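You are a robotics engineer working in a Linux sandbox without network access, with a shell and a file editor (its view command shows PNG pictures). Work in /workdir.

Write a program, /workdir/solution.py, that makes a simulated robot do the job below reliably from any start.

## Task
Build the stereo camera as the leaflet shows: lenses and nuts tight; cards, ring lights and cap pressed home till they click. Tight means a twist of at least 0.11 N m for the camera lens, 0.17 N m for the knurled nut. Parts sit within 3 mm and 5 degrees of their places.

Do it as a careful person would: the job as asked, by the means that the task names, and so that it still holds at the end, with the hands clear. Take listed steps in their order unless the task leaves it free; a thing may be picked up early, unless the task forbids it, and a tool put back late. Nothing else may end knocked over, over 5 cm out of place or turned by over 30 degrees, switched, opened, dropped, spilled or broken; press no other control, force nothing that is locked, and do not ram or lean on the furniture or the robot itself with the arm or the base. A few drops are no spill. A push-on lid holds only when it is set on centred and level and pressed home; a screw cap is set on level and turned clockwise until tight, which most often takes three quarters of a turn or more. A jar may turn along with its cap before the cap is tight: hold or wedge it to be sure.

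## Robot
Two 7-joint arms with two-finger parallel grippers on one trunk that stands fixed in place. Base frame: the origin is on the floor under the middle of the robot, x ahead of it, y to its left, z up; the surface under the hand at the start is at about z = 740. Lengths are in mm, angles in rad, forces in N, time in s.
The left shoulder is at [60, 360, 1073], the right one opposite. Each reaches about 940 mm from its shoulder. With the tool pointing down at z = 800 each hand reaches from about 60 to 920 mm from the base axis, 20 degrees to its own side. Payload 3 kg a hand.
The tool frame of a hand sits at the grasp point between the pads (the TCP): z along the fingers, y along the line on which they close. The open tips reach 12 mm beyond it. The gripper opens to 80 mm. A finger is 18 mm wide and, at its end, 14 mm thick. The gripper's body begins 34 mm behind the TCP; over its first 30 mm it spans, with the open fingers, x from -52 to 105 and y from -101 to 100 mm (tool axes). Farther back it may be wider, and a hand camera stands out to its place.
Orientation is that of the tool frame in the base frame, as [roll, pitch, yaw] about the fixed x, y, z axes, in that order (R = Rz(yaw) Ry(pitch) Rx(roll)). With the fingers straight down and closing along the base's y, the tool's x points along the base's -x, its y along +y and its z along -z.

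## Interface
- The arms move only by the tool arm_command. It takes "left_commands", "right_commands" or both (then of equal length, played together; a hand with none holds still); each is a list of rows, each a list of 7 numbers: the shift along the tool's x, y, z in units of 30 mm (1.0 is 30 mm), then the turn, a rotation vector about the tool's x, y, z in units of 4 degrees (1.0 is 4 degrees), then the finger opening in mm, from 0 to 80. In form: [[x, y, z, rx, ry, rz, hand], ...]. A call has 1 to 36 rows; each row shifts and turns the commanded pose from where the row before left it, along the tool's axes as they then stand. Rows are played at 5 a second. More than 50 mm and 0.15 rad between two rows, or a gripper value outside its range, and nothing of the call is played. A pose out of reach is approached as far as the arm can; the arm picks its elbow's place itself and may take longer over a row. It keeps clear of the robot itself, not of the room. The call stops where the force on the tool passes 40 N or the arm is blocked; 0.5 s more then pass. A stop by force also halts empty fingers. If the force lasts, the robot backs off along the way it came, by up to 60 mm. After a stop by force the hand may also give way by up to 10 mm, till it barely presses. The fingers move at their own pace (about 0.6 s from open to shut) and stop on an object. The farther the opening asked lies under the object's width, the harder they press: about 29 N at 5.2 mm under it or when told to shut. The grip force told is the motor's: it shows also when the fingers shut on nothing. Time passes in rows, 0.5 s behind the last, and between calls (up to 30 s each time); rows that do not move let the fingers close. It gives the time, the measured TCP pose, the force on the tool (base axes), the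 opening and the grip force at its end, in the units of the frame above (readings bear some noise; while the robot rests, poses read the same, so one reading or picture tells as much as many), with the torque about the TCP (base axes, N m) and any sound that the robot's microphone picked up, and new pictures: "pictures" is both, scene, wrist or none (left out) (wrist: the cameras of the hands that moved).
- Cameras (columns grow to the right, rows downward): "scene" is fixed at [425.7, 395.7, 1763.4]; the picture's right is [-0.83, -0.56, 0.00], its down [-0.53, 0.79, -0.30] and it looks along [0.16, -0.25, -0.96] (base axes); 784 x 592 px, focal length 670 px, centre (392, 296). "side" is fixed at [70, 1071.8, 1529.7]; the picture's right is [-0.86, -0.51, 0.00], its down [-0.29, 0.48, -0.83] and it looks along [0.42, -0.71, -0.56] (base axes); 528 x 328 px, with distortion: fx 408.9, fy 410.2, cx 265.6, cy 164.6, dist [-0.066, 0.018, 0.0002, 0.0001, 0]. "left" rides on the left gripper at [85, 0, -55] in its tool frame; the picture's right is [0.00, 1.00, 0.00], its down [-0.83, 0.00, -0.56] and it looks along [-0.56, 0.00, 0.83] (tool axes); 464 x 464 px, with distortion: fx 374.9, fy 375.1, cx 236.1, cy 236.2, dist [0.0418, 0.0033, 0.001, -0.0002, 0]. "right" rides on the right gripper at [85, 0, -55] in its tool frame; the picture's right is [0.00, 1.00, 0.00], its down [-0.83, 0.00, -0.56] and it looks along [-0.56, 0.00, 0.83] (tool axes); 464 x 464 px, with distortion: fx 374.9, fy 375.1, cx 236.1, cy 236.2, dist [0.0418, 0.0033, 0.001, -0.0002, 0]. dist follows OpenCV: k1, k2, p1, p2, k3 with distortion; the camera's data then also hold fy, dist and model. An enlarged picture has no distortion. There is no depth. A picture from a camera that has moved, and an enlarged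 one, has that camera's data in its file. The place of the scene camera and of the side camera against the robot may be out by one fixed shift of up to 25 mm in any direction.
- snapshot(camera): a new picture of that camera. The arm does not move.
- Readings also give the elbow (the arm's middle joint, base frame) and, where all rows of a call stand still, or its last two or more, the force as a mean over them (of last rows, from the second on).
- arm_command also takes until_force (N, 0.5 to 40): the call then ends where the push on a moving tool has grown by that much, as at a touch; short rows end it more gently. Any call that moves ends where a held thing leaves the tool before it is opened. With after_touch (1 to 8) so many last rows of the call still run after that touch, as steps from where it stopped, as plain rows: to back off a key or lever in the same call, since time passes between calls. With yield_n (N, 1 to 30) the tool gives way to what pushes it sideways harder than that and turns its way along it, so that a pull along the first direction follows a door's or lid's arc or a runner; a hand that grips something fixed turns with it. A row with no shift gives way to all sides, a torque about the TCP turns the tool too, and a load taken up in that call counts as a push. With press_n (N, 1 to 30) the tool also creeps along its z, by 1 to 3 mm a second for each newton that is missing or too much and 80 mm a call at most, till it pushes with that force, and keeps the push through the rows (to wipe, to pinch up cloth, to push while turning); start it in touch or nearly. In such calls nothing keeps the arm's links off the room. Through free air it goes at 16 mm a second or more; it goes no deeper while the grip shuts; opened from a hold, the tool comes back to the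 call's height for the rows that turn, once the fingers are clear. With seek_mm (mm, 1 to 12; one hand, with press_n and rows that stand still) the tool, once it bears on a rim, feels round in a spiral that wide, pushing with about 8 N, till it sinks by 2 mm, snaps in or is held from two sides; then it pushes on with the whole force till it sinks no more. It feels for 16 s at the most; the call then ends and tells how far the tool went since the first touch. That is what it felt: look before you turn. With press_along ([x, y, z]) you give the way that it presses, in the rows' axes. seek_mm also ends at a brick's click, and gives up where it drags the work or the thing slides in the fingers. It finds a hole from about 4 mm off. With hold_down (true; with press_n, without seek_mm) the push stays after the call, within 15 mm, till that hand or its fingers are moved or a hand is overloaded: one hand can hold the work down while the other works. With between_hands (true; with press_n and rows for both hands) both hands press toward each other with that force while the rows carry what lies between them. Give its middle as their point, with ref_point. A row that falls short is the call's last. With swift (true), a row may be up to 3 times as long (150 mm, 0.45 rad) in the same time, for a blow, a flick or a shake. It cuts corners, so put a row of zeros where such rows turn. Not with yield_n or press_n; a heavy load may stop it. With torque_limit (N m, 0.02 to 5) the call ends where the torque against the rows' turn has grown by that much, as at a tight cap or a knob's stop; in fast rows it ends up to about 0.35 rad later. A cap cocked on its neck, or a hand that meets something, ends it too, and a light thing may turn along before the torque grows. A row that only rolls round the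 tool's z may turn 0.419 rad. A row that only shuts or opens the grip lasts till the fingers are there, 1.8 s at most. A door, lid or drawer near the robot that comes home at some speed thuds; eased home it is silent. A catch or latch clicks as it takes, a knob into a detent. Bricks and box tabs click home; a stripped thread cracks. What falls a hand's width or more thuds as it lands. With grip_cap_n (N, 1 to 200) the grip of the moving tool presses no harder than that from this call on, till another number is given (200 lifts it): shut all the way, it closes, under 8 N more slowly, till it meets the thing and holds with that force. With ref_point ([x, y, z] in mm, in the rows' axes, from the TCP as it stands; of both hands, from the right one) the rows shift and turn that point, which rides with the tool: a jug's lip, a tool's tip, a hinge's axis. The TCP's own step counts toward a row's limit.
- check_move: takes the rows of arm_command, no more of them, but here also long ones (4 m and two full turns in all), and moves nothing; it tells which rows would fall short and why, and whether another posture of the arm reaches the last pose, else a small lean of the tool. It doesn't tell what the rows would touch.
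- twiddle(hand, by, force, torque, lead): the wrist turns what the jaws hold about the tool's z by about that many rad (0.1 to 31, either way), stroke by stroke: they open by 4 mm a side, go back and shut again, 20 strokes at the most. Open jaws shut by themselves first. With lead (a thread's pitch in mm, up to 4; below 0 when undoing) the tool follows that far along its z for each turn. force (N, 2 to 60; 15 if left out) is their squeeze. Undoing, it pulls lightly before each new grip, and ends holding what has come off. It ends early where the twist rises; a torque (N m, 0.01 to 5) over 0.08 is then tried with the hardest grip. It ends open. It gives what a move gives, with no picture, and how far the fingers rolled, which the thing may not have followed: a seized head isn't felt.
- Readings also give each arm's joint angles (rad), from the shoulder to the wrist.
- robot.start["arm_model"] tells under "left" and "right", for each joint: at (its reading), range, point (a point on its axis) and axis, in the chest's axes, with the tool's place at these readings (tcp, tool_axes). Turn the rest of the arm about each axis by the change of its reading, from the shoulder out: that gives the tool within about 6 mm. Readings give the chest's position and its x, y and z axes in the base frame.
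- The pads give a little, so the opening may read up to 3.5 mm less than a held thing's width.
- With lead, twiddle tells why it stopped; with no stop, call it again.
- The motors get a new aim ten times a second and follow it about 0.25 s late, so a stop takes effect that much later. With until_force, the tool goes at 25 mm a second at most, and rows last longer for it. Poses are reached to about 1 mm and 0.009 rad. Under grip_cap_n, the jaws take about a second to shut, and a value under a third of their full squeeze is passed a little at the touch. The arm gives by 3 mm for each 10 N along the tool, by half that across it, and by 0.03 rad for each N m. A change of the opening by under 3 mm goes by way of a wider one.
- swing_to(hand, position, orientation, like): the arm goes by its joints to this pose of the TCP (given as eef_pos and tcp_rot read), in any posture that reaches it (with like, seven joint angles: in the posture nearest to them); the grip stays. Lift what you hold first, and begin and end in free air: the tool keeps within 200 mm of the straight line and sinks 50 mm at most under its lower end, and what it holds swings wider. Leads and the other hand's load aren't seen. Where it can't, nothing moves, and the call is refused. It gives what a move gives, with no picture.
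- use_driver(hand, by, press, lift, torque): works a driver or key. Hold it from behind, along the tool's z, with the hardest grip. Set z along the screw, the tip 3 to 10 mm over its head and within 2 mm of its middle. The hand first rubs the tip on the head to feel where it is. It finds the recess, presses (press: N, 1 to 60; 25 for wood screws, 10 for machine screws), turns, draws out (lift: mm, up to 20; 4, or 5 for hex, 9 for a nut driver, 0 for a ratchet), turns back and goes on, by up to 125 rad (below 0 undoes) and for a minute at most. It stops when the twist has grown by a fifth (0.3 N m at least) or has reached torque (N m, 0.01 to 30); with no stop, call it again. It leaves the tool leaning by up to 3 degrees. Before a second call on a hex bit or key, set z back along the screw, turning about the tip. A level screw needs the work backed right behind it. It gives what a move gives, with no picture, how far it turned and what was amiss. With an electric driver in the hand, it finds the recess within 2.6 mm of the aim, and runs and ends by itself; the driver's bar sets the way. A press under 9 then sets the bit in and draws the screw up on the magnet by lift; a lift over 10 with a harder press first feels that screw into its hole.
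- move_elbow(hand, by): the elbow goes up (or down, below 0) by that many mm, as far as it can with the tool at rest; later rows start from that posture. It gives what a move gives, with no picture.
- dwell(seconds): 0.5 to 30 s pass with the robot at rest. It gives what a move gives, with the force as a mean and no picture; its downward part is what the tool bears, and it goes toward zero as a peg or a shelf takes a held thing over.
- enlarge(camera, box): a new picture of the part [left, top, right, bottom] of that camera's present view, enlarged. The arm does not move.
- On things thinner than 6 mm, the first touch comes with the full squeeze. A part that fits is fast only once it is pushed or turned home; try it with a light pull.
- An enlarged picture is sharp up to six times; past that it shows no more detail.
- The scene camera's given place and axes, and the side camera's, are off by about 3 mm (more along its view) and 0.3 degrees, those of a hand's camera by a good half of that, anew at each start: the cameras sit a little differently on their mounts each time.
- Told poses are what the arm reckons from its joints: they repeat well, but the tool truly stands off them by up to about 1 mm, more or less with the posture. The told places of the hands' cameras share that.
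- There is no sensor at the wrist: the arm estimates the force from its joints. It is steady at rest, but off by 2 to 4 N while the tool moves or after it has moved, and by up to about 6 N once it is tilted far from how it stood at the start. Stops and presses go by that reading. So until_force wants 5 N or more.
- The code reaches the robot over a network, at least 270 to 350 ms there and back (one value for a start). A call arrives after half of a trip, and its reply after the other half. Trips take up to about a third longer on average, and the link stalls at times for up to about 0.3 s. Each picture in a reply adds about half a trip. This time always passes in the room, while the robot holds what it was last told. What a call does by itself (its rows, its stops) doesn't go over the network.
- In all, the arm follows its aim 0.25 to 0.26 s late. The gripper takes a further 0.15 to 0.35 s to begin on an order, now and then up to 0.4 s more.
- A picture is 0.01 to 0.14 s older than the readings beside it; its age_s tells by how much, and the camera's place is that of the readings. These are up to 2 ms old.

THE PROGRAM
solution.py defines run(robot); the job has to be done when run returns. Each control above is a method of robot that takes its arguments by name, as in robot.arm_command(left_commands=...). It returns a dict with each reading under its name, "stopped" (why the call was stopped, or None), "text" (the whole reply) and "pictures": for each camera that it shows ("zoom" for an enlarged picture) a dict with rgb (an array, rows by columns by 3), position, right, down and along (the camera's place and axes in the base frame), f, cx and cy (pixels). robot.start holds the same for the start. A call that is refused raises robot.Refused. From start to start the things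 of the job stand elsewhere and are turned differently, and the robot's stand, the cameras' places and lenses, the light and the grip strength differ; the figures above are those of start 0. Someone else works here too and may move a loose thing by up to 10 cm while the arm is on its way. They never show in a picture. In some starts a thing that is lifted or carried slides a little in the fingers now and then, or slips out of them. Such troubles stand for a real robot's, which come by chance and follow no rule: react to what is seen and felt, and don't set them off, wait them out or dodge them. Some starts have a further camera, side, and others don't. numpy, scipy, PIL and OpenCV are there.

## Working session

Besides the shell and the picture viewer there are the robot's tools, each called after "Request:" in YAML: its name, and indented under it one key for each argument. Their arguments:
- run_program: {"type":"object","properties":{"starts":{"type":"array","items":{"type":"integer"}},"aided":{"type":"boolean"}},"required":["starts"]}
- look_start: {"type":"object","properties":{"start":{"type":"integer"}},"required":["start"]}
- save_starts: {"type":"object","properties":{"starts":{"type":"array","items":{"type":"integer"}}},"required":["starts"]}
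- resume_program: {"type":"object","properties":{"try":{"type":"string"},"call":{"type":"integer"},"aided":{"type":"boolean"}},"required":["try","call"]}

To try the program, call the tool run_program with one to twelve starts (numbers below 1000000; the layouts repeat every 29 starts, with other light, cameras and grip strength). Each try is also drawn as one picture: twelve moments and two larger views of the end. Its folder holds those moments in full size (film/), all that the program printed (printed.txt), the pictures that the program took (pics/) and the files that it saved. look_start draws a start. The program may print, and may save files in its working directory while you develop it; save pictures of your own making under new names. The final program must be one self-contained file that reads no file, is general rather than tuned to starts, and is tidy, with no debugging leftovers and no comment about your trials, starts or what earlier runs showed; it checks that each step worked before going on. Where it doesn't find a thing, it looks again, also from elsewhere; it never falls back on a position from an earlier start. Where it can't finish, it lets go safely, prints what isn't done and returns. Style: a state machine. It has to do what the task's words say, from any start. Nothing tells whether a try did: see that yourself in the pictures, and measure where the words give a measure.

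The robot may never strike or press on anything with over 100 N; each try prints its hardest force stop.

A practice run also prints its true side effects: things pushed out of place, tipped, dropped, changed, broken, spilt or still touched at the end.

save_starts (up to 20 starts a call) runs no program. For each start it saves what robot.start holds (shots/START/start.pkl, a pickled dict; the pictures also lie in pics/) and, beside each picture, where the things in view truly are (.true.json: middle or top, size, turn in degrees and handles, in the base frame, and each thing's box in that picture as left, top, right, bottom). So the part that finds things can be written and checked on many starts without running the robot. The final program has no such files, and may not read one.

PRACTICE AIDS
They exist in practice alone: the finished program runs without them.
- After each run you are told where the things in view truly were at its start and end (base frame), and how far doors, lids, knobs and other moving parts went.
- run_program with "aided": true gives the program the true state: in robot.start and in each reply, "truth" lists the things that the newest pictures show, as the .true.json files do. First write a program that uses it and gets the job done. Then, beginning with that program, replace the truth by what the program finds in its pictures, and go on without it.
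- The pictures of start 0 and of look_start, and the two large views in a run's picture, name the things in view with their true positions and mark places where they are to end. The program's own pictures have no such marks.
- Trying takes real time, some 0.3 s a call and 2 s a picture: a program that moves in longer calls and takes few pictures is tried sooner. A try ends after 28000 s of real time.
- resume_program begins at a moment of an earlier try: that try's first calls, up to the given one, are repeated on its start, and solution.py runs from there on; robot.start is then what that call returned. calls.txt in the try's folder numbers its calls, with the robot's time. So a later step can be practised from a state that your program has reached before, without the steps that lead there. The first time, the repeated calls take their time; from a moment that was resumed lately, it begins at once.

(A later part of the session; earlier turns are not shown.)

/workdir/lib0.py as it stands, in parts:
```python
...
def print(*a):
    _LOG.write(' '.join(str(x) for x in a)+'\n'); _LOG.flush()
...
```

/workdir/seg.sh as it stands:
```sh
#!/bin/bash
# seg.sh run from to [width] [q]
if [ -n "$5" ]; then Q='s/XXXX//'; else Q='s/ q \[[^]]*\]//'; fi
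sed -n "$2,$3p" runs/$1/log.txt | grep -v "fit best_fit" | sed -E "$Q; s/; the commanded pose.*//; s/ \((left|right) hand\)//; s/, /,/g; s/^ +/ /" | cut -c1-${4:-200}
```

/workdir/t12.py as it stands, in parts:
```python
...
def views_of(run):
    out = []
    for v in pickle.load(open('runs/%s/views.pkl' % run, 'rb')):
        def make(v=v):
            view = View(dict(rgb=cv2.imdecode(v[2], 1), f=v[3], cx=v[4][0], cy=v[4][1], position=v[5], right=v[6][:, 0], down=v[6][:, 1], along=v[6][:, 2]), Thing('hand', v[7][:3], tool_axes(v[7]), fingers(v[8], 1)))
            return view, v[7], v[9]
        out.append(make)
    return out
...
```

```bash
cd /workdir && n=$(grep -n "plan .* cap step" runs/030_start217/log.txt | head -1 | cut -d: -f1); ./seg.sh 030_start217 $n 781 230; echo; ./seg.sh 030_start211 355 400 330 q
```

```text
 plan left cap step 29.0 [620.23,-135.25,755.0,-90.0,0.0,0.0] -> [586.27,168.43,845.2,-56.67,0.0,0.0] cost 0.04 cpu 0.07
== approach 966.5 14
 . 319 970.8 l 9  [620.8,-134.5,842.3] F [-0.6,0.8,-0.4] Tz 0.03 w 42.4 0.1 
 look 57 [620.8,-134.5,842.3,-89.99,0.23,-0.09]
 fit approach cap 1 score 0.94 n 67 moved [1.37,-1.33,0.0] [0.0,0.0,0.0] at [621.6,-136.58,740.0] 0.0 truth [620.0,-137.0,747.0] yaw -126.0 tilt 0 foot 740.0
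== grasp 970.8 14
 . 322 973.4 l 4  [621.6,-135.2,775.2] F [0.6,0.6,-0.1] Tz 0.07 w 42.4 0.0 
 . 323 975.3 l 5 {'until': 10} [622.0,-135.4,754.4] F [1.3,2.6,-2.4] Tz 0.23 w 42.4 0.1 
 . 324 976.8 l 2 {'grip_': 200} [622.0,-135.4,754.3] F [1.1,2.7,-2.4] Tz 0.2 w 28.9 17.4 
== carry 976.8 14
 . 325 981.7 l 20  [586.9,169.1,875.5] F [0.5,1.6,-1.8] Tz 0.21 w 28.9 16.5 
 look 58 [586.9,169.1,875.5,-56.81,0.11,-0.21]
 fit locate_assembly base 15 score 0.86 n 262 moved [-0.16,0.05,0.4] [0.0,0.0,-0.01] at [584.84,168.15,740.4] 92.4 truth [584.0,168.0,752.0] yaw 93.0 tilt 0 foot 740.0
 fit locate_assembly hood 1 score 0.88 n 39 moved [-0.03,-0.01,0.0] [0.0,0.0,0.02] at [585.07,167.73,752.4] 92.5 truth [584.0,167.0,794.0] yaw -87.0 tilt 0 foot 752.0
== set_down 981.7 14
 . 327 984.7 l 2  [581.8,172.8,875.0] F [0.4,2.0,-3.1] Tz 0.11 w 28.9 17.0 
 . 328 986.0 l 1  [581.9,172.7,874.9] F [0.3,1.9,-3.1] Tz 0.14 w 28.6 41.6 
 . 329 987.7 l 4 {'until': 9} [582.0,172.9,859.1] F [0.7,2.1,-2.5] Tz 0.19 w 28.6 41.5 
 . 330 990.0 l 10 {'until': 6} [581.5,171.6,850.3] F [0.7,2.6,-0.9] Tz 0.21 w 28.6 41.3 ["stopped in row 8: force
== fasten 990.0 14
 . 331 992.5 l 7 {'until': 18} [581.6,172.5,849.5] F [-1.0,3.2,0.0] Tz 0.2 w 28.6 41.6 ["stopped in row 7: force
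== push_home 992.5 14
 . 332 996.1 l 8  [584.6,167.5,880.1] F [-0.1,2.7,-3.1] Tz 0.19 w 5.2 0.1 
 . 333 1000.7 l 19 {'until': 30} [588.3,163.7,864.5] F [1.7,0.4,0.1] Tz 0.21 w 5.2 0.0 ["stopped in row 19: force
== inspect 1000.7 14
 . 334 1002.6 l 5  [585.5,169.8,903.9] F [1.9,1.4,-2.0] Tz 0.09 w 5.2 0.1 
 look 59 [585.5,169.8,903.9,-56.58,0.17,-0.09]
 fit locate_assembly base 15 score 0.91 n 369 moved [-0.12,0.09,0.36] [0.0,0.0,0.03] at [585.05,168.21,740.36] 92.5 truth [584.0,168.0,752.0] yaw 93.0 tilt 0 foot 740.0
 fit locate_assembly hood 1 score 1.00 n 48 moved [-0.02,-0.0,0.0] [0.0,0.0,0.02] at [585.26,167.79,752.36] 92.6 truth [584.0,167.0,794.0] yaw -87.0 tilt 0 foot 752.0
 fit inspect cap 1 score 0.20 n 43 moved [-0.03,-0.02,-3.27] [0.0,0.0,0.0] at [585.23,167.77,827.09] 92.5 truth [579.0,174.0,842.0] yaw -93.0 tilt 17 foot 828.0
== choose 1002.6 14
== examine 1002.6 14
 . 336 1006.7 l 8  [585.1,167.8,915.9] F [0.6,3.6,-0.5] Tz 0.01 w 5.2 0.2 
 look 60 [585.1,167.8,915.9,50.0,0.11,0.21]
 . 338 1009.9 l 9  [585.1,168.5,915.4] F [-0.2,1.5,-1.0] Tz 0.21 w 5.2 0.1 
 look 61 [585.1,168.5,915.4,-65.01,0.4,0.02]
 . 340 1013.1 l 9  [585.0,168.0,916.1] F [-0.1,2.2,-0.9] Tz 0.12 w 5.2 0.1 
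 look 62 [585.0,168.0,916.1,-180.12,-0.17,-0.32]
 fit locate_assembly base 15 score 0.87 n 350 moved [-0.11,0.13,0.35] [0.0,0.0,0.04] at [585.01,168.43,740.35] 92.5 truth [584.0,168.0,752.0] yaw 93.0 tilt 0 foot 740.0
 fit locate_assembly hood 1 score 0.88 n 57 moved [0.08,0.0,0.0] [0.0,0.0,-0.03] at [585.31,168.01,752.35] 92.6 truth [584.0,167.0,794.0] yaw -87.0 tilt 0 foot 752.0
 identify cap sure 0.29 [581.26,174.29,841.97] lean 18 guess [585.07,167.73,837.8] truth [579.0,174.0,842.0] yaw -93.0 tilt 17 foot 828.0
!! examine Setback the cap is not where it was thought to be 
== recover 1013.1 14
 . 342 1017.8 l 3  [585.0,168.0,916.0] F [-0.2,2.3,-0.9] Tz 0.11 w 13.2 0.0 
 . 343 1019.4 r 3  [421.7,-570.5,1041.8] F [0.1,-0.4,-1.1] Tz 0.2 w 68.8 0.0 
== survey 1019.4 14
 . 344 1022.9 l 13  [619.3,482.1,1149.1] F [1.0,1.7,-0.7] Tz 0.22 w 13.2 0.0 
 look 63 [619.3,482.1,1149.1,-0.06,20.23,-0.09]
 . 346 1025.4 l 5  [739.5,299.6,1100.0] F [0.7,2.4,-1.8] Tz 0.14 w 13.2 0.0 
 look 64 [739.5,299.6,1100.0,0.21,-0.23,-0.21]
 . 348 1027.7 l 4  [620.4,180.4,1150.1] F [-0.7,0.2,-2.1] Tz 0.09 w 13.2 0.1 
 look 65 [620.4,180.4,1150.1,0.12,19.88,-0.09]
 . 350 1030.7 l 8  [419.1,569.3,1038.5] F [0.4,0.8,-2.2] Tz 0.09 w 13.2 0.1 
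 . 351 1033.0 r 6  [621.8,-341.7,1149.9] F [-1.9,-1.4,-1.8] Tz -0.04 w 68.8 0.1 
 look 66 [621.8,-341.7,1149.9,-0.2,19.88,-0.02]
 . 353 1035.5 r 5  [741.7,-162.4,1099.8] F [0.4,-1.0,-1.2] Tz 0.06 w 68.8 0.0 
 look 67 [741.7,-162.4,1099.8,-0.61,-0.11,-0.09]
 . 355 1037.4 r 3  [621.6,-100.1,1150.3] F [-1.2,-1.1,-0.3] Tz 0.01 w 68.8 0.0 
 look 68 [621.6,-100.1,1150.3,-0.38,19.77,-0.3]
 likeliest cap 6 merit 0.25 [1016.0,40.0,781.15] truth [579.0,174.0,842.0] yaw -93.0 tilt 17 foot 828.0
 . 357 1043.5 r 9  [417.5,-569.1,1040.3] F [0.0,-2.7,0.3] Tz 0.05 w 68.8 0.1 
 . 358 1046.1 l 6  [719.5,619.7,1059.7] F [-0.1,1.0,-3.0] Tz 0.08 w 13.2 0.0 
 look 69 [719.5,619.7,1059.7,30.01,15.3,-0.02]
 . 360 1049.6 l 9  [789.6,379.9,1060.6] F [1.4,2.1,-0.9] Tz 0.12 w 13.2 0.0 
 look 70 [789.6,379.9,1060.6,-90.16,14.78,-0.2]
 . 362 1052.2 l 5  [769.8,159.5,1060.7] F [1.1,2.7,-1.0] Tz 0.17 w 13.2 0.0 
 look 71 [769.8,159.5,1060.7,-90.05,14.78,-0.2]
 . 364 1054.8 l 5  [520.0,200.3,1061.0] F [2.2,3.4,-1.8] Tz 0.2 w 13.2 0.1 
 look 72 [520.0,200.3,1061.0,-89.91,24.69,0.08]
 . 366 1057.5 l 7  [419.9,570.3,1038.9] F [1.4,1.0,-1.2] Tz 0.21 w 13.2 0.0 
 . 367 1059.7 r 6  [721.7,-399.8,1059.8] F [-0.3,-2.3,0.0] Tz 0.01 w 68.8 0.0 
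 look 73 [721.7,-399.8,1059.8,-30.23,15.01,-0.2]
 . 369 1062.9 r 9  [790.6,-301.2,1060.0] F [0.1,-0.9,-1.1] Tz 0.0 w 68.8 0.1 
 look 74 [790.6,-301.2,1060.0,89.71,14.9,-0.02]
 . 371 1065.2 r 4  [770.7,-129.9,1059.1] F [0.3,-1.3,-0.9] Tz 0.04 w 68.8 0.0 
 look 75 [770.7,-129.9,1059.1,89.71,14.9,-0.02]
 . 373 1067.7 r 5  [521.0,-149.6,1060.0] F [-1.2,-1.6,-0.5] Tz -0.01 w 68.8 0.0 
 look 76 [521.0,-149.6,1060.0,89.81,25.1,0.02]
 likeliest cap 14 merit 0.24 [1016.0,44.0,792.4] truth [579.0,174.0,842.0] yaw -93.0 tilt 17 foot 828.0
 found [('base',585,168,93),('cap?',1016,44,0),('leafl',990,96,8),('holde',777,393,90)] missing []
== calibrate 1067.7 14
 mounts [-1.4,-0.4,-0.05,0.04,-0.06,-0.01] [0.59,-0.83,-1.7,-0.07,-0.12,-0.1]
== choose 1067.7 14
== examine 1067.7 14
 . 375 1075.9 r 8  [418.3,-569.2,1040.5] F [-1.4,-1.7,-0.3] Tz 0.12 w 68.8 0.1 
 . 376 1079.2 l 10  [816.8,110.1,958.8] F [-1.0,2.2,-2.5] Tz 0.14 w 13.2 0.0 
 look 77 [816.8,110.1,958.8,61.51,0.23,0.15]
 . 378 1081.6 l 5  [822.9,108.0,872.5] F [-0.1,1.8,-3.0] Tz 0.07 w 13.2 0.1 
 look 78 [822.9,108.0,872.5,6.62,0.17,-0.32]
 . 380 1084.0 l 5  [817.1,110.3,958.8] F [1.5,2.5,-1.0] Tz 0.04 w 13.2 0.0 
 look 79 [817.1,110.3,958.8,-48.22,-0.11,-0.21]
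 identify cap sure 0.45 [1020.92,47.68,786.91] lean 39 guess [1016.0,44.0,792.4] truth [579.0,174.0,842.0] yaw -93.0 tilt 17 foot 828.0
!! examine Setback the cap is not where it was thought to be 
== recover 1084.0 14

== approach 456.6 8
 . 155 460.8 l 12  [736.8,409.7,845.2] F [-0.8,0.2,-1.1] Tz 0.08 w 37.0 0.1 q [-0.2,0.6,0.2,2.0,0.2,0.1,-0.5] 
 look 37 [736.8,409.7,845.2,-9.81,-26.3,-0.08]
 fit approach nut 1 score 0.93 n 73 moved [-2.37,-2.7,0.0] [0.0,0.0,0.0] at [736.08,406.29,740.0] 0.0 truth [735.0,405.0,748.0] yaw 177.0 tilt 0 foot 740.0
== grasp 460.8 8
 . 158 463.7 l 4  [736.1,406.7,776.3] F [-1.7,-0.6,-0.3] Tz 0.06 w 37.0 0.0 q [-0.2,0.8,0.2,2.0,0.2,-0.0,-0.5] 
 . 159 465.6 l 5 {'until': 10} [735.7,406.5,757.6] F [-1.0,0.0,-0.9] Tz 0.16 w 37.0 0.1 q [-0.3,0.8,0.2,1.9,0.2,-0.0,-0.5] 
 . 160 467.3 l 2 {'grip_': 200} [735.7,406.5,757.6] F [-0.6,-0.5,-1.2] Tz 0.18 w 24.4 10.2 q [-0.3,0.8,0.2,1.9,0.2,-0.0,-0.5] 
== carry 467.3 8
 . 161 472.2 l 20  [626.4,-0.5,867.7] F [-0.9,0.2,-0.2] Tz 0.11 w 24.6 11.0 q [0.1,0.6,0.4,2.0,0.0,0.2,-0.5] 
 look 38 [626.4,-0.5,867.7,-56.31,-26.01,-0.03]
 fit locate_assembly base 9 score 0.88 n 402 moved [0.07,-0.13,-0.27] [0.0,0.0,-0.01] at [615.42,-142.15,739.73] -94.2 truth [614.0,-142.0,752.0] yaw -94.0 tilt 0 foot 740.0
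== set_down 472.2 8
 . 163 475.6 l 4  [626.0,-2.0,807.2] F [-0.5,1.4,-0.6] Tz -0.01 w 24.6 10.8 q [0.2,0.7,0.4,2.0,-0.0,0.1,-0.5] 
 . 164 477.1 l 1  [626.1,-1.7,806.8] F [0.5,0.6,0.6] Tz 0.05 w 24.1 20.1 q [0.2,0.7,0.4,2.0,-0.0,0.1,-0.5] 
 . 165 478.8 l 4 {'until': 9} [625.1,-1.4,788.8] F [0.2,-0.1,0.6] Tz 0.27 w 24.1 20.3 q [0.2,0.8,0.4,2.0,-0.0,0.0,-0.5] 
 . 166 480.9 l 8 {'until': 6} [625.8,-2.4,782.2] F [-3.2,1.8,-0.7] Tz 0.09 w 24.4 20.8 q [0.2,0.8,0.3,2.0,-0.0,0.0,-0.5] ['stops so far: 1,the hardest at 40 N','stopped in row 7: the force on the tool passed its limit at 40 N (the readings are from after the stop)
!! set_down Setback the left arm was stopped in row 7: the force on the tool passed its limit at 40 N (the readings are from after the stop) 
== recover 480.9 8
 STALE
== carry 480.9 8
 . 167 486.2 l 22  [737.5,406.2,848.6] F [-0.4,0.7,-0.5] Tz -0.08 w 24.4 20.8 q [-0.3,0.6,0.2,2.0,0.1,0.1,-0.4] ['stops so far: 1,the hardest at 40 N']
 look 39 [737.5,406.2,848.6,-10.48,-26.01,0.08]
 STALE
== set_down 486.2 8
 . 169 488.7 l 4  [735.9,405.3,781.4] F [0.1,-0.5,0.0] Tz 0.04 w 24.4 20.8 q [-0.3,0.8,0.2,2.0,0.1,-0.0,-0.4] ['stops so far: 1,the hardest at 40 N']
 . 170 490.3 l 4 {'until': 9} [735.4,405.6,763.0] F [0.6,-0.1,-1.1] Tz 0.05 w 24.4 20.8 q [-0.3,0.8,0.2,1.9,0.1,-0.0,-0.5] ['stops so far: 1,the hardest at 40 N']
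 . 171 492.6 l 7 {'until': 6} [734.4,406.5,757.7] F [0.3,-1.0,0.3] Tz 0.1 w 24.4 20.5 q [-0.3,0.8,0.2,1.9,0.1,-0.0,-0.4] ['stops so far: 1,the hardest at 40 N',"stopped in row 7: force
```

```bash
cd /workdir && cat src/c_tumbled.py; cat t12.py
```

```text
# ---------------------------------------------------------------------------------------------
# Telling how a part lies
# ---------------------------------------------------------------------------------------------

def spread_directions(count):
    z, a = np.linspace(-1, 1, count + 2)[1:-1], np.arange(count) * np.pi * (3 - np.sqrt(5))
    return np.c_[np.sqrt(1 - z * z) * np.cos(a), np.sqrt(1 - z * z) * np.sin(a), z]


DIRECTIONS = spread_directions(240)
ANY_ATTITUDES = Rotation.random(2500, random_state=0).as_matrix()
RESTS = np.array([turn(Z, yaw) @ face for face in Rotation.create_group('O').as_matrix()
                  for yaw in np.arange(0, 90, 1.2)])


def tipping(start, end):
    """The shortest turn that takes one direction to another."""
    axis = np.cross(start, end)
    angle = np.arctan2(np.linalg.norm(axis), start @ end)
    return turn(unit(axis) if axis.any() else unit(np.cross(start, [1, 2, 3])), np.degrees(angle))


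@lru_cache(None)
def aspects(kind):
    """A part as seen from each direction: points about its middle, their colours and their area."""
    model = standing(kind, 0, 0, z=1e4)
    size, seen = np.linalg.norm(model.bounds.half), []
    pixels = np.array(list(product(np.linspace(-1, 1, 50), repeat=2))) * size
    for direction in DIRECTIONS:
        right, down, along = tipping(Z, -direction).T
        view = View(dict(rgb=np.zeros((3, 3, 3)), position=model.middle - 6 * size * along,
                         right=right, down=down, along=along, f=6 * size, cx=0, cy=0))
        colour, depth = view.render(pixels, [model])
        hits = np.flatnonzero(colour)
        some = hits[np.linspace(0, len(hits) - 1, 160).astype(int)]
        seen.append((view.eye + view.rays(pixels[some]) * depth[some, None] - model.middle,
                     colour[some], len(hits) * (size / 24.5) ** 2 / len(some)))
    return tuple(np.array(part) for part in zip(*seen))


class Evidence:
    """What a view shows, set against what the known things would make it show."""
    STRIDE = 2

    def __init__(self, view, scene, tabletop):
        self.view = view
        tones = balanced(view.tones)[::self.STRIDE, ::self.STRIDE]
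        rows, columns = np.indices(tones.shape[:2])
        pixels = np.c_[columns.ravel(), rows.ravel()] * self.STRIDE
        colour, depth = view.render(pixels, scene)
        cells = np.rint((view.on_level(pixels, TABLE)[:, :2] - GRID[0, 0]) / CELL).astype(int)
        on_top = np.pad(tabletop, 1)[tuple((cells + 1).clip(0, np.array(tabletop.shape) + 1).T)]
        known = np.where(colour == 0, on_top, ~is_any(colour, 'hand')).reshape(rows.shape)
        unlike = np.array([self.unlike(tones, tone) for tone in TONES])
        self.gains = (unlike[colour.reshape(rows.shape), rows, columns] - unlike) * known
        self.depth = depth.reshape(rows.shape)

    @staticmethod
    def unlike(tones, tone):
        """From 0 to 1, how unlikely each pixel is to show this colour in some light or shade."""
        chroma, hue = np.diff(tones, axis=2) - CAST, np.diff(tone)
        depth = np.clip(chroma @ hue / (hue @ hue + 1e-9), 0.6, 1.0)
        light = np.maximum(np.abs(tones.mean(2) - tone.mean() + 0.05) - 0.55, 0)
        misfit = np.linalg.norm(chroma - depth[..., None] * hue, axis=2) + 0.4 * light
        leeway = 0.15 if (tone == TONES[0]).all() else 0.25 + 0.15 * np.linalg.norm(hue)
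        return np.clip(misfit / leeway, 0, 1)

    def lookup(self, points):
        """Where points fall in the picture, and whether nothing known hides them."""
        pixels, depth = self.view.project(points)
        last = np.array(self.depth.shape[::-1]) - 1
        cells = np.rint(pixels / self.STRIDE).astype(int).clip(0, last)
        rows, columns = cells[..., 1], cells[..., 0]
        return rows, columns, self.view.inside(pixels) & (depth < self.depth[rows, columns] + 3)

    def gain(self, points, colours):
        """For each point, how much better its colour explains the picture than what is known."""
        rows, columns, shows = self.lookup(points)
        return shows * self.gains[colours, rows, columns]

    def trace(self, points, kind):
        """For each point, how much it shows of any of a part's colours, above all the main ones."""
        colours, counts = np.unique(aspects(kind)[1], return_counts=True)
        gains = self.gains[colours] * np.sqrt(counts / counts.max())[:, None, None]
        rows, columns, shows = self.lookup(points)
        return shows * gains.max(0)[rows, columns]

    def support(self, kind, middles, axes):
        """The area of the picture, in square mm, that each of many poses of a part explains."""
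        points, colours, areas = aspects(kind)
        which = (np.einsum('ni,nij->nj', self.view.eye - middles, axes) @ DIRECTIONS.T).argmax(1)
        points = middles[:, None] + points[which] @ axes.transpose(0, 2, 1)
        return self.gain(points, colours[which]).sum(1) * areas[which]


def resting(thing, up, floor=TABLE):
    """The thing laid down where it is, with the direction `up` made vertical."""
    thing = thing.placed(thing.position, thing.axes)
    thing.shift(np.r_[0, 0, 0, Rotation.from_matrix(tipping(up, Z)).as_rotvec()], thing.middle)
    thing.position[2] += floor - thing.corners()[:, 2].min()
    return thing


def top_face(thing):
    """The direction in the room that would point up if the thing settled as it lies."""
    x, y, along = thing.axes.T
    sides = [unit(Z - along * along[2])] if thing.is_round else [x, y, -x, -y]
    return max([along, -along] + (sides if abs(along[2]) < 0.9 else []), key=lambda face: face[2])


def likeliest_place(kind, views, scene, tabletop, mirages):
    """Where the colours of a part show that nothing known accounts for, and how clearly."""
    ground, half = Ground(scene), np.sort(standing(kind, 0, 0).bounds.half)
    floors, total, seen = ground.heights[ground.cells(GRID)], 0, 0
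    points = np.dstack([GRID, floors + half[0]])
    for view in views:
        evidence = Evidence(view, scene, tabletop)
        total, seen = total + evidence.trace(points, kind), seen + evidence.lookup(points)[2]
    merit = np.maximum(total, 0) / np.maximum(seen, 1.5)
    merit = cv2.GaussianBlur(merit, (0, 0), half[1] / CELL / 2)
    merit *= credit(GRID, kind, mirages) * (floors < TABLE + 110)
    cell = np.unravel_index(merit.argmax(), merit.shape)
    return merit[cell], Thing(kind, np.r_[GRID[cell], floors[cell]], np.eye(3), certainty=GUESSED)


def credit(places, kind, mirages):
    """How far a sighting at each place is to be believed, after those that proved false."""
    count = sum(np.linalg.norm(places[..., :2] - mirage.middle[:2], axis=-1) < 35
                for mirage in mirages if mirage.kind == kind)
    return 0.4 ** count


def centre_of(guess, evidence, ground):
    """The place near a guess, on the table or on some thing, that most shows a part's colours."""
    half, ticks = np.sort(guess.bounds.half), np.arange(-48, 49, 4)
    offsets = np.array(list(product(ticks, ticks, np.arange(half[0], min(half[2], 45) + 12, 5))))
    middles = offsets + [*guess.middle[:2], TABLE]
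    raised = middles + np.outer(ground.heights[ground.cells(middles)] - TABLE, Z)
    middles = np.vstack([middles, raised[raised[:, 2] > middles[:, 2]]])
    ball = DIRECTIONS[::4] * half[1] * np.resize([1.0, 0.4, 0.8, 0.6], (60, 1))
    merit = sum(e.trace(middles[:, None] + ball, guess.kind).mean(1) for e in evidence)
    return middles[(merit - np.linalg.norm((middles - guess.middle)[:, :2], axis=1) / 150).argmax()]


def settle(thing, views, scene):
    """Fits a thing in all six ways, then lays it flat if that suits the views as well."""
    swing = 120 / np.linalg.norm(thing.bounds.half)
    ways = ([slide(axis, 2) for axis in np.eye(3)]
            + [swivel(axis, swing) for axis in thing.axes.T[:2 if thing.is_round else 3]])
    for _ in range(2):
        score, count = fit(views, [thing], scene, ways, False)
    lowest = thing.corners()[:, 2].min()
    is_raised = lowest > TABLE + 3
    flat = resting(thing, top_face(thing), lowest if is_raised else TABLE)
    gap = np.abs(flat.corners() - thing.corners()).max()
    if gap < 6:
        ways = on_table(flat, 2, swing) + [slide(Z, 2)] * int(is_raised)
        flat_score, flat_count = fit(views, [flat], scene, ways, False)
        if flat_score > score - (0.2 if gap < 3 else 0.05):
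            return flat, flat_score + 0.05, flat_count
    return thing, score, count


def identify(guess, views, scene, tabletop):
    """How a part lies near a guessed place, in whatever attitude. Also gives how sure that is."""
    kind, random = guess.kind, np.random.default_rng(0)
    evidence = [Evidence(view, scene, tabletop) for view in views]
    half, size = guess.bounds.half, np.linalg.norm(guess.bounds.half)
    strides = np.r_[np.maximum(half / 4, 4), 7 / np.sqrt(size ** 2 - half ** 2) ** 0.95]
    corners = guess.to_own(guess.corners()) - guess.bounds.centre

    def support(middles, axes):
        sunk = np.maximum(TABLE - 1 - middles[:, 2] - (axes[:, 2] @ corners.T).min(1), 0)
        return sum(e.support(kind, middles, axes) for e in evidence) - 8 * size * sunk

    def improve(middle, axes, strides):
        for scale in 0.8 ** np.arange(11):
            steps = random.normal(size=(70, 6)) * scale * strides
            middles, turns = middle + steps[:, :3] @ axes.T, Rotation.from_rotvec(steps[:, 3:])
            best = np.argsort(support(middles, axes @ turns.as_matrix()))[-7:]
            middle, axes = middles[best].mean(0), axes @ turns[best].mean().as_matrix()
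        return support(middle[None], axes[None])[0], middle, axes

    attitudes = np.concatenate([RESTS, ANY_ATTITUDES])
    scatter = random.normal(size=(len(attitudes), 3, 1)) * np.where(half > 100, 30, 2.5)[:, None]
    middles = centre_of(guess, evidence, Ground(scene)) + (attitudes @ scatter)[..., 0]
    middles[:len(RESTS):2, 2] = TABLE - (RESTS[::2, 2] @ corners.T).min(1)
    merit, tries = support(middles, attitudes), []
    for _ in range(10):
        best = merit.argmax()
        tries.append(improve(middles[best], attitudes[best], strides))
        change = attitudes[best].T @ attitudes
        twist = np.degrees(np.arctan2(change[:, 1, 0], change[:, 0, 0]))
        is_alike = (change[:, 2, 2] > 0.8) & (np.abs(wrap(twist, SYMMETRY.get(kind, 1))) < 30)
        merit[is_alike] = -np.inf
    tries.sort(key=lambda item: -item[0])
    most, middle, axes = tries[0]
    flipped = improve(middle, axes @ turn(Y, 180), strides * np.repeat([0.5, 0.2], 3))
    found = []
    for _, middle, axes in tries[:3] + [flipped]:
        if kind == 'filter' and axes[2, 2] < 0:     # it is the same either way up
            axes = axes @ turn(Y, 180)
        thing = guess.placed(middle - axes @ guess.bounds.centre, axes)
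        thing, score, count = settle(thing, views, scene)
        area = support(thing.middle[None], thing.axes[None])[0]
        rank = (score - 0.3) * count * np.clip(area / max(most, 1), 0, 1)
        found.append((rank, score, area, thing))
    _, score, area, thing = max(found, key=lambda item: item[0])
    return score * np.clip(area / (20 * len(views) * aspects(kind)[2].min()), 0, 1), thing
from dev import *
import re, ast, types
def views_of(run):
    out = []
    for v in pickle.load(open('runs/%s/views.pkl' % run, 'rb')):
        def make(v=v):
            view = View(dict(rgb=cv2.imdecode(v[2], 1), f=v[3], cx=v[4][0], cy=v[4][1], position=v[5], right=v[6][:, 0], down=v[6][:, 1], along=v[6][:, 2]), Thing('hand', v[7][:3], tool_axes(v[7]), fingers(v[8], 1)))
            return view, v[7], v[9]
        out.append(make)
    return out
vec = lambda p, l: np.array(ast.literal_eval(re.search(p + r' (\[.*?\])', l).group(1)))
if __name__ == '__main__':
  stats = {}
  for run in sys.argv[1:]:
    V = views_of(run); L = open('runs/%s/log.txt' % run).read().split('\n')
    for i, l in enumerate(L):
        if l.startswith('   plan'): plan = l
        if 'grip_\': 200' in l: pickz = ast.literal_eval(re.search(r'\} (\[.*?\])', l).group(1))[2]
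        if 'fit measure_load' in l and L[i-1].startswith('   look') and 'truth' in l and 'tumble' not in plan:
            view, pose, T = V[int(L[i-1].split()[1])]()
            kind = re.search(r'measure_load (.*?) 1 score', l).group(1)
            at = vec(' at', l) - vec('moved', l); yaw = float(re.search(r'\] (\S+) truth', l).group(1))
            at[2] -= pickz - ast.literal_eval(re.search(r'(\[.*?\])', plan).group(1))[2]
            t = vec('truth', l); foot = float(l.split()[-1])
            arm = types.SimpleNamespace(pose=pose, measured=pose, held=standing(kind, *at[:2], yaw, at[2]), load=None)
            b = types.SimpleNamespace(scene=[from_truth(x) for x in T if x['name'] in NAME and x['centre'] != t.tolist() and x['tilt'] < 3])
            got = []
            def spy(*a, _f=best_fit, **k):
                r = _f(*a, **k); got.append(r[0]); return r
            real, globals()['best_fit'] = best_fit, spy
            import dev; dev.best_fit = spy
            Builder.measure_load(b, arm, view); dev.best_fit = globals()['best_fit'] = real
            p = in_room(arm.load, pose) if arm.load else arm.held
            stats.setdefault(kind, []).append([got[0], p.position[2] - foot, p.lean])
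            if abs(p.position[2] - foot) > 2 or p.lean > 1.5 or abs(at[2] - foot) > 2.5 or got[0] < .35:
                print(run, L[i-1].split()[1], kind, 'score %.2f' % got[0], 'prior dz %.1f' % (at[2] - foot), 'now dz %.1f' % (p.position[2] - foot), 'lean %.1f' % p.lean, re.search(r'tilt \d+', l).group(0), 'moved', (p.position - at).round(1))
  for k, s in stats.items(): s = np.array(s); print(k, len(s), 'score min/med', s[:, 0].min().round(2), np.median(s[:, 0]).round(2), 'dz med/sd', np.median(s[:, 1]).round(2), s[:, 1].std().round(2))
```

```bash
cd /workdir && export OMP_NUM_THREADS=1; n=$(grep -n "look 58 " runs/030_start217/log.txt | cut -d: -f1); sed -n "$n,$((n+9))p" runs/030_start217/log.txt | cut -c1-220; python - <<'E'
from t12 import *
V=views_of('030_start217')
ims=[]
for k in (57,58,59,60,61,62):
    v,p,T=V[k](); ims.append(v.rgb)
    if k==58: print([t for t in T if 'cap' in t['name']], p, v.rgb.shape)
im=np.vstack([np.hstack(ims[:3]),np.hstack(ims[3:])])
cv2.imwrite('v/a.png',cv2.resize(im,(1500,1000),interpolation=cv2.INTER_AREA)[...,::-1])
E
cat src/b_vision.py
```

```text
   look 58 [586.9, 169.1, 875.5, -56.81, 0.11, -0.21]
      fit best_fit cap 1 score 0.51 n 43 moved [0.94, -0.51, 0.29] [-0.01, -0.0, 0.0] at [587.78, 168.59, 861.49] 33.2 truth [587.0, 168.0, 869.0] yaw -93.0 tilt 0 foot 861.0
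      fit best_fit cap 1 score 0.71 n 43 moved [1.58, -1.59, 0.03] [0.77, 0.51, 0.0] at [588.42, 167.51, 861.23] 33.2 truth [587.0, 168.0, 869.0] yaw -93.0 tilt 0 foot 861.0
      fit best_fit cap 1 score 0.52 n 42 moved [0.88, -0.68, 6.57] [1.09, 0.72, -0.0] at [587.73, 168.42, 861.77] 33.2 truth [587.0, 168.0, 869.0] yaw -93.0 tilt 0 foot 861.0
      fit best_fit cap 1 score 0.90 n 47 moved [3.7, -4.73, 3.59] [-1.03, -0.68, 0.0] at [590.54, 164.37, 858.79] 33.2 truth [587.0, 168.0, 869.0] yaw -93.0 tilt 0 foot 861.0
      fit best_fit cap 1 score 0.24 n 57 moved [-0.57, 0.54, -4.42] [0.11, 0.07, 0.0] at [586.27, 169.64, 841.78] 33.2 truth [587.0, 168.0, 869.0] yaw -93.0 tilt 0 foot 861.0
      fit best_fit cap 1 score 0.22 n 54 moved [-1.96, 2.85, -1.95] [1.77, 1.16, -0.0] at [584.89, 171.95, 844.25] 33.2 truth [587.0, 168.0, 869.0] yaw -93.0 tilt 0 foot 861.0
      fit best_fit base 15 score 0.83 n 261 moved [-1.0, -0.74, 0.0] [0.0, 0.0, -0.97] at [585.0, 168.1, 740.0] 92.4 truth [584.0, 168.0, 752.0] yaw 93.0 tilt 0 foot 740.0
      fit best_fit base 15 score 0.82 n 261 moved [-1.02, -0.74, 0.0] [0.0, 0.0, -1.03] at [584.98, 168.09, 740.0] 92.3 truth [584.0, 168.0, 752.0] yaw 93.0 tilt 0 foot 740.0
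      fit locate_assembly base 15 score 0.86 n 262 moved [-0.16, 0.05, 0.4] [0.0, 0.0, -0.01] at [584.84, 168.15, 740.4] 92.4 truth [584.0, 168.0, 752.0] yaw 93.0 tilt 0 foot 740.0
[{'name': 'projector cap', 'centre': [587.0, 168.0, 869.0], 'size': [30.0, 30.0, 15.0], 'yaw': -93.0, 'tilt': 0, 'foot_top_z': [861.0, 876.0]}] [ 5.86900000e+02  1.69100000e+02  8.75500000e+02 -5.68136624e+01
  1.14592299e-01 -2.05843476e-01] (464, 464, 3)


# ---------------------------------------------------------------------------------------------
# Fitting shapes to pictures
# ---------------------------------------------------------------------------------------------

def log_colour(rgb):
    return np.log(np.asarray(rgb, np.float32) + 12)


TONES = log_colour(list(PALETTE.values()))


class View:
    """A picture without distortion, and where it was taken from."""

    def __init__(self, picture, hand=None, mount=np.zeros(6)):
        self.rgb = np.ascontiguousarray(picture['rgb'], np.uint8)
        self.tones = log_colour(cv2.GaussianBlur(self.rgb.astype(np.float32), (0, 0), 0.8))
        self.focal = float(picture['f'])
        self.centre = np.array([picture['cx'], picture['cy']], float)
        self.eye = np.array(picture['position'], float)
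        self.axes = np.array([picture['right'], picture['down'], picture['along']], float).T
        self.hand = hand
        self.remount(mount)

    def remount(self, error):
        """Corrects the camera's place by a shift and a turn in its own axes."""
        self.eye = self.eye + self.axes @ error[:3]
        self.axes = self.axes @ Rotation.from_rotvec(error[3:]).as_matrix()

    def project(self, points):
        own = (points - self.eye) @ self.axes
        depth = np.maximum(own[..., 2], 1e-3)
        return self.centre + self.focal * own[..., :2] / depth[..., None], depth

    def rays(self, pixels):
        flat = (np.atleast_2d(pixels) - self.centre) / self.focal
        return np.c_[flat, np.ones(len(flat))] @ self.axes.T + 1e-9

    def on_level(self, pixels, z):
        rays = self.rays(pixels)
        return self.eye + rays * ((z - self.eye[2]) / np.minimum(rays[:, 2:], -1e-3))

    def inside(self, pixels, border=0.0):
        size = np.array(self.rgb.shape[1::-1])
        return ((pixels >= border) & (pixels <= size - 1 - border)).all(-1)

    def render(self, pixels, things):
        """The colour and the depth that the models give at these pixels."""
        rays = self.rays(pixels)
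        depth = np.where(rays[:, 2] < 0, (TABLE - self.eye[2]) / rays[:, 2], 1e6)
        colour = np.zeros(len(rays), int)
        for thing in things + ([self.hand] if self.hand else []):
            eye, own = thing.to_own(self.eye), rays @ thing.axes
            near = np.flatnonzero((thing.bounds.hit(eye, own) < depth)
                                  | (thing.bounds.distance(eye[None]) < 0))
            for solid in thing.solids if len(near) else ():
                hit = solid.hit(eye, own[near])
                front = hit < depth[near]
                depth[near[front]] = hit[front]
                colour[near[front]] = COLOURS.index(solid.colour)
        return colour, depth


class Edges:
    """The edges that a group of things should show in a view, and the picture across them.

    For each edge point, `strength` tells how much the picture looks like the expected change of
    colour at each of the offsets `across` (mm); `pull` is the way in the room that offsets count.
    """

    def __init__(self, view, group, scene, reach, focus=None):
        scale = view.focal / max(np.linalg.norm(group[0].middle - view.eye), 30)
        step = max(1.5 if max(t.bounds.half[0] for t in group) < 60 else 2.5, 2.5 / scale)
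        found = [(thing.to_room(p), t @ thing.axes.T) for thing in group for solid in thing.solids
                 for p, t in [solid.edges(thing.to_own(view.eye), step)]]
        points, tangents = (np.vstack(part) for part in zip(*found))
        pixels, depth = view.project(points)
        keep = view.inside(pixels, 4) & (depth > 15)
        points, tangents, pixels, depth = points[keep], tangents[keep], pixels[keep], depth[keep]
        along = unit(view.project(points + 0.1 * tangents)[0] - pixels)
        normal, per_mm = along[:, ::-1] * [1, -1], view.focal / depth[:, None]
        things = group + [thing for thing in scene if thing not in group]
        gap = normal * np.maximum(0.4 * per_mm, 0.7)
        colour, seen = view.render(np.vstack([pixels - gap, pixels + gap]), things)
        colour, seen = colour.reshape(2, -1), seen.reshape(2, -1)
        keep = ((colour[0] != colour[1]) & (colour != COLOURS.index('hand')).all(0)
                & (np.abs(seen.min(0) - depth) < 2 + 3 / per_mm[:, 0]))
        self.points, pixels, normal, per_mm = points[keep], pixels[keep], normal[keep], per_mm[keep]
        self.pull = np.c_[normal, -((pixels - view.centre) * normal).sum(1) / view.focal]
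        self.pull = self.pull @ view.axes.T
        self.weight = np.ones(len(self.points))
        if focus is not None:
            self.weight /= 1 + ((self.points - focus) ** 2).sum(1) / 60 ** 2
        self.tolerance = max(0.5, 1.0 / scale)
        pitch = self.tolerance / 3
        count = int(reach / pitch) + 2
        self.across = np.arange(-count, count + 1) * pitch
        self.strength = np.zeros((0, len(self.across)))
        if len(self.points):
            change = TONES[colour[1, keep]] - TONES[colour[0, keep]]
            offsets = np.arange(-count - 4, count + 5) * pitch
            path = pixels[:, None] + (normal * per_mm)[:, None] * offsets[:, None]
            self.strength = self._steps(view, path.astype(np.float32), change)

    @staticmethod
    def _steps(view, path, change):
        """Steps in colour along each path. Hue counts more than brightness, which shadows alter."""
        change = unit(change) * np.minimum(np.linalg.norm(change, axis=1, keepdims=True), 0.9)
        key = change - 0.85 * change.mean(1, keepdims=True)
        key /= np.maximum((key * change).sum(1, keepdims=True), 0.05)
        tones = cv2.remap(view.tones, path[..., 0], path[..., 1], cv2.INTER_LINEAR,
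                          borderMode=cv2.BORDER_REPLICATE)
        level = (tones * key[:, None].astype(np.float32)).sum(2)
        kernel = np.array([[-1, -2, -2, -1.5, 0, 1.5, 2, 2, 1]], np.float32) / 5.5
        return np.maximum(cv2.filter2D(level, -1, kernel)[:, 4:-4], 0)

    def slopes(self, pivot):
        """How each edge point's offset changes with a shift and a turn about `pivot`."""
        return np.c_[self.pull, np.cross(self.points - pivot, self.pull)]

    def nearest(self, spread):
        """For each edge point, the offset of the best step near it and how much it counts."""
        rows = np.arange(len(self.points))
        padded = np.pad(self.strength, ((0, 0), (1, 1)), constant_values=np.inf)
        peaks = (self.strength >= padded[:, :-2]) & (self.strength > padded[:, 2:])
        merit = peaks * np.minimum(self.strength, 0.8) * np.exp(-0.5 * (self.across / spread) ** 2)
        best = np.clip(merit.argmax(1), 1, len(self.across) - 2)
        before, peak, after = (self.strength[rows, best + k] for k in (-1, 0, 1))
        curvature = np.maximum(2 * peak - before - after, 1e-6)
        fraction = np.clip(0.5 * (after - before) / curvature, -1, 1)
        offset = self.across[best] + fraction * (self.across[1] - self.across[0])
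        return offset, self.weight * peaks[rows, best] * np.clip((peak - 0.1) / 0.3, 0, 1)


def solve(slopes, offsets, weights, tolerance, stiffness, pulled=0.0):
    """Robust least squares, with a spring of `stiffness` that pulls the answer to `pulled`."""
    answer = np.zeros(slopes.shape[1])
    for width in (4, 2, 1, 1):
        share = weights / (1 + ((offsets - slopes @ answer) / (width * tolerance)) ** 2)
        answer = np.linalg.solve((slopes.T * share) @ slopes + np.diag(stiffness),
                                 (slopes.T * share) @ offsets + stiffness * pulled)
    return answer


def slide(axis, spread):
    return np.r_[axis, 0, 0, 0] * spread


def swivel(axis, degrees):
    return np.r_[0, 0, 0, axis] * np.radians(degrees)


def on_table(thing, spread, degrees):
    """The ways in which a standing thing may be off its assumed place, each at its likely size."""
    ways = [slide(X, spread), slide(Y, spread)]
    return ways if thing.looks_round else ways + [swivel(Z, degrees)]


def fit(views, group, scene, ways, search=True, focus=None):
    """Moves a rigid group of things along `ways` till its edges lie on those in the views.

    Returns the share of edge points that then match, and how many there are.
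    """
    ways = np.array(ways).T
    pivot = group[0].middle if focus is None else focus
    size = np.linalg.norm(group[0].bounds.half)
    extent = np.linalg.norm(ways[:3], axis=0) + size * np.linalg.norm(ways[3:], axis=0)
    moved, score, count = np.zeros(ways.shape[1]), 0.0, 0
    for stage in range(0 if search else 1, 4):
        reach = 2.2 * np.linalg.norm(extent[:3]) if stage == 0 else 3.0
        edges = [Edges(view, group, scene, reach, focus) for view in views]
        edges = [e for e in edges if len(e.points)]
        count = sum(len(e.points) for e in edges)
        if count < 8:
            return 0.0, count
        slopes = [e.slopes(pivot) @ ways for e in edges]
        tolerance = np.mean([e.tolerance for e in edges])
        if stage == 0:
            step = best_on_grid(edges, slopes, extent)
        else:
            offsets, weights = (np.concatenate(part) for part in zip(
                *(e.nearest(tolerance * (3 if stage == 1 else 1.5)) for e in edges)))
            step = solve(np.vstack(slopes), offsets, weights, tolerance,
                         np.full(len(moved), 2.0), -moved)
            close = np.abs(offsets - np.vstack(slopes) @ step) < 1.3 * tolerance
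            score = (weights * close).sum() / sum(e.weight.sum() for e in edges)
        moved += step
        for thing in group:
            thing.shift(ways @ step, pivot)
        pivot = pivot + (ways @ step)[:3]
    return score, count


def best_fit(views, group, scene, trials, focus=None):
    """Fits copies of a group, once for each trial: a twist to start from, the ways, a handicap."""
    results = []
    for twist, ways, handicap in trials:
        copies = [thing.copy() for thing in group]
        for thing in copies:
            thing.shift(twist + np.zeros(6), group[0].position)
        score, count = fit(views, copies, scene, ways, True, focus)
        results.append((score * min(1.0, count / 25) - handicap, copies))
    return max(results, key=lambda result: result[0])


def best_on_grid(edges, slopes, extent):
    """Tries the first three ways on a grid of twice their likely size; gives the best step."""
    ticks = [np.linspace(-2, 2, 2 * int(np.clip(2 * e / 1.2, 1, 8)) + 1) for e in extent[:3]]
    grid = np.array(list(product(*ticks)))
    cell = max(e * (t[1] - t[0]) for e, t in zip(extent, ticks))
    merit = np.zeros(len(grid))
    for e, slope in zip(edges, slopes):
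        pitch, some = e.across[1] - e.across[0], slice(None, None, len(e.points) // 250 + 1)
        kernel = np.ones((1, 2 * int(cell / pitch / 2) + 1), np.uint8)
        strength = cv2.dilate(np.minimum(e.strength[some], 0.6), kernel)
        index = np.rint((slope[some, :len(ticks)] @ grid.T - e.across[0]) / pitch).astype(int)
        merit += e.weight[some] @ np.take_along_axis(strength, index.clip(0, len(e.across) - 1), 1)
    best = grid[(merit * (1 - 0.01 * (grid ** 2).sum(1))).argmax()]
    return np.r_[best, np.zeros(len(extent) - len(best))]


def calibrate(views, base, scene):
    """How a hand camera is off its told place, from views of the base at several wrist turns."""
    spread = np.r_[[2.0] * 3, [0.004] * 3]
    total, scores = np.zeros(6), []
    for stage in range(5):
        slopes, offsets, weights, scores = [], [], [], []
        for view in views:
            copy = base.copy()
            others = [thing for thing in scene if thing is not base]
            scores.append(fit([view], [copy], others, on_table(base, 4, 1), stage == 0)[0])
            edges = Edges(view, [copy], others, 3.0)
            offset, weight = edges.nearest(1.0)
            true = base.to_room(copy.to_own(edges.points))
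            camera = edges.slopes(view.eye)
            slopes.append(np.c_[-camera[:, :3] @ view.axes, -camera[:, 3:] @ view.axes,
                                edges.slopes(base.position)[:, [0, 1, 5]]])
            offsets.append(offset + ((edges.points - true) * edges.pull).sum(1))
            weights.append(weight)
        step = solve(np.vstack(slopes), np.concatenate(offsets), np.concatenate(weights), 0.7,
                     np.r_[8 / spread ** 2, 1e-3, 1e-3, 1], np.r_[-total, 0, 0, 0])
        total += step[:6]
        base.shift(np.r_[step[6:8], 0, 0, 0, step[8]], base.position)
        for view in views:
            view.remount(step[:6])
    misfit = [np.average(np.abs(o), weights=w + 1e-9) for o, w in zip(offsets, weights) if len(o)]
    return total, min(scores), max(misfit, default=np.inf)
```

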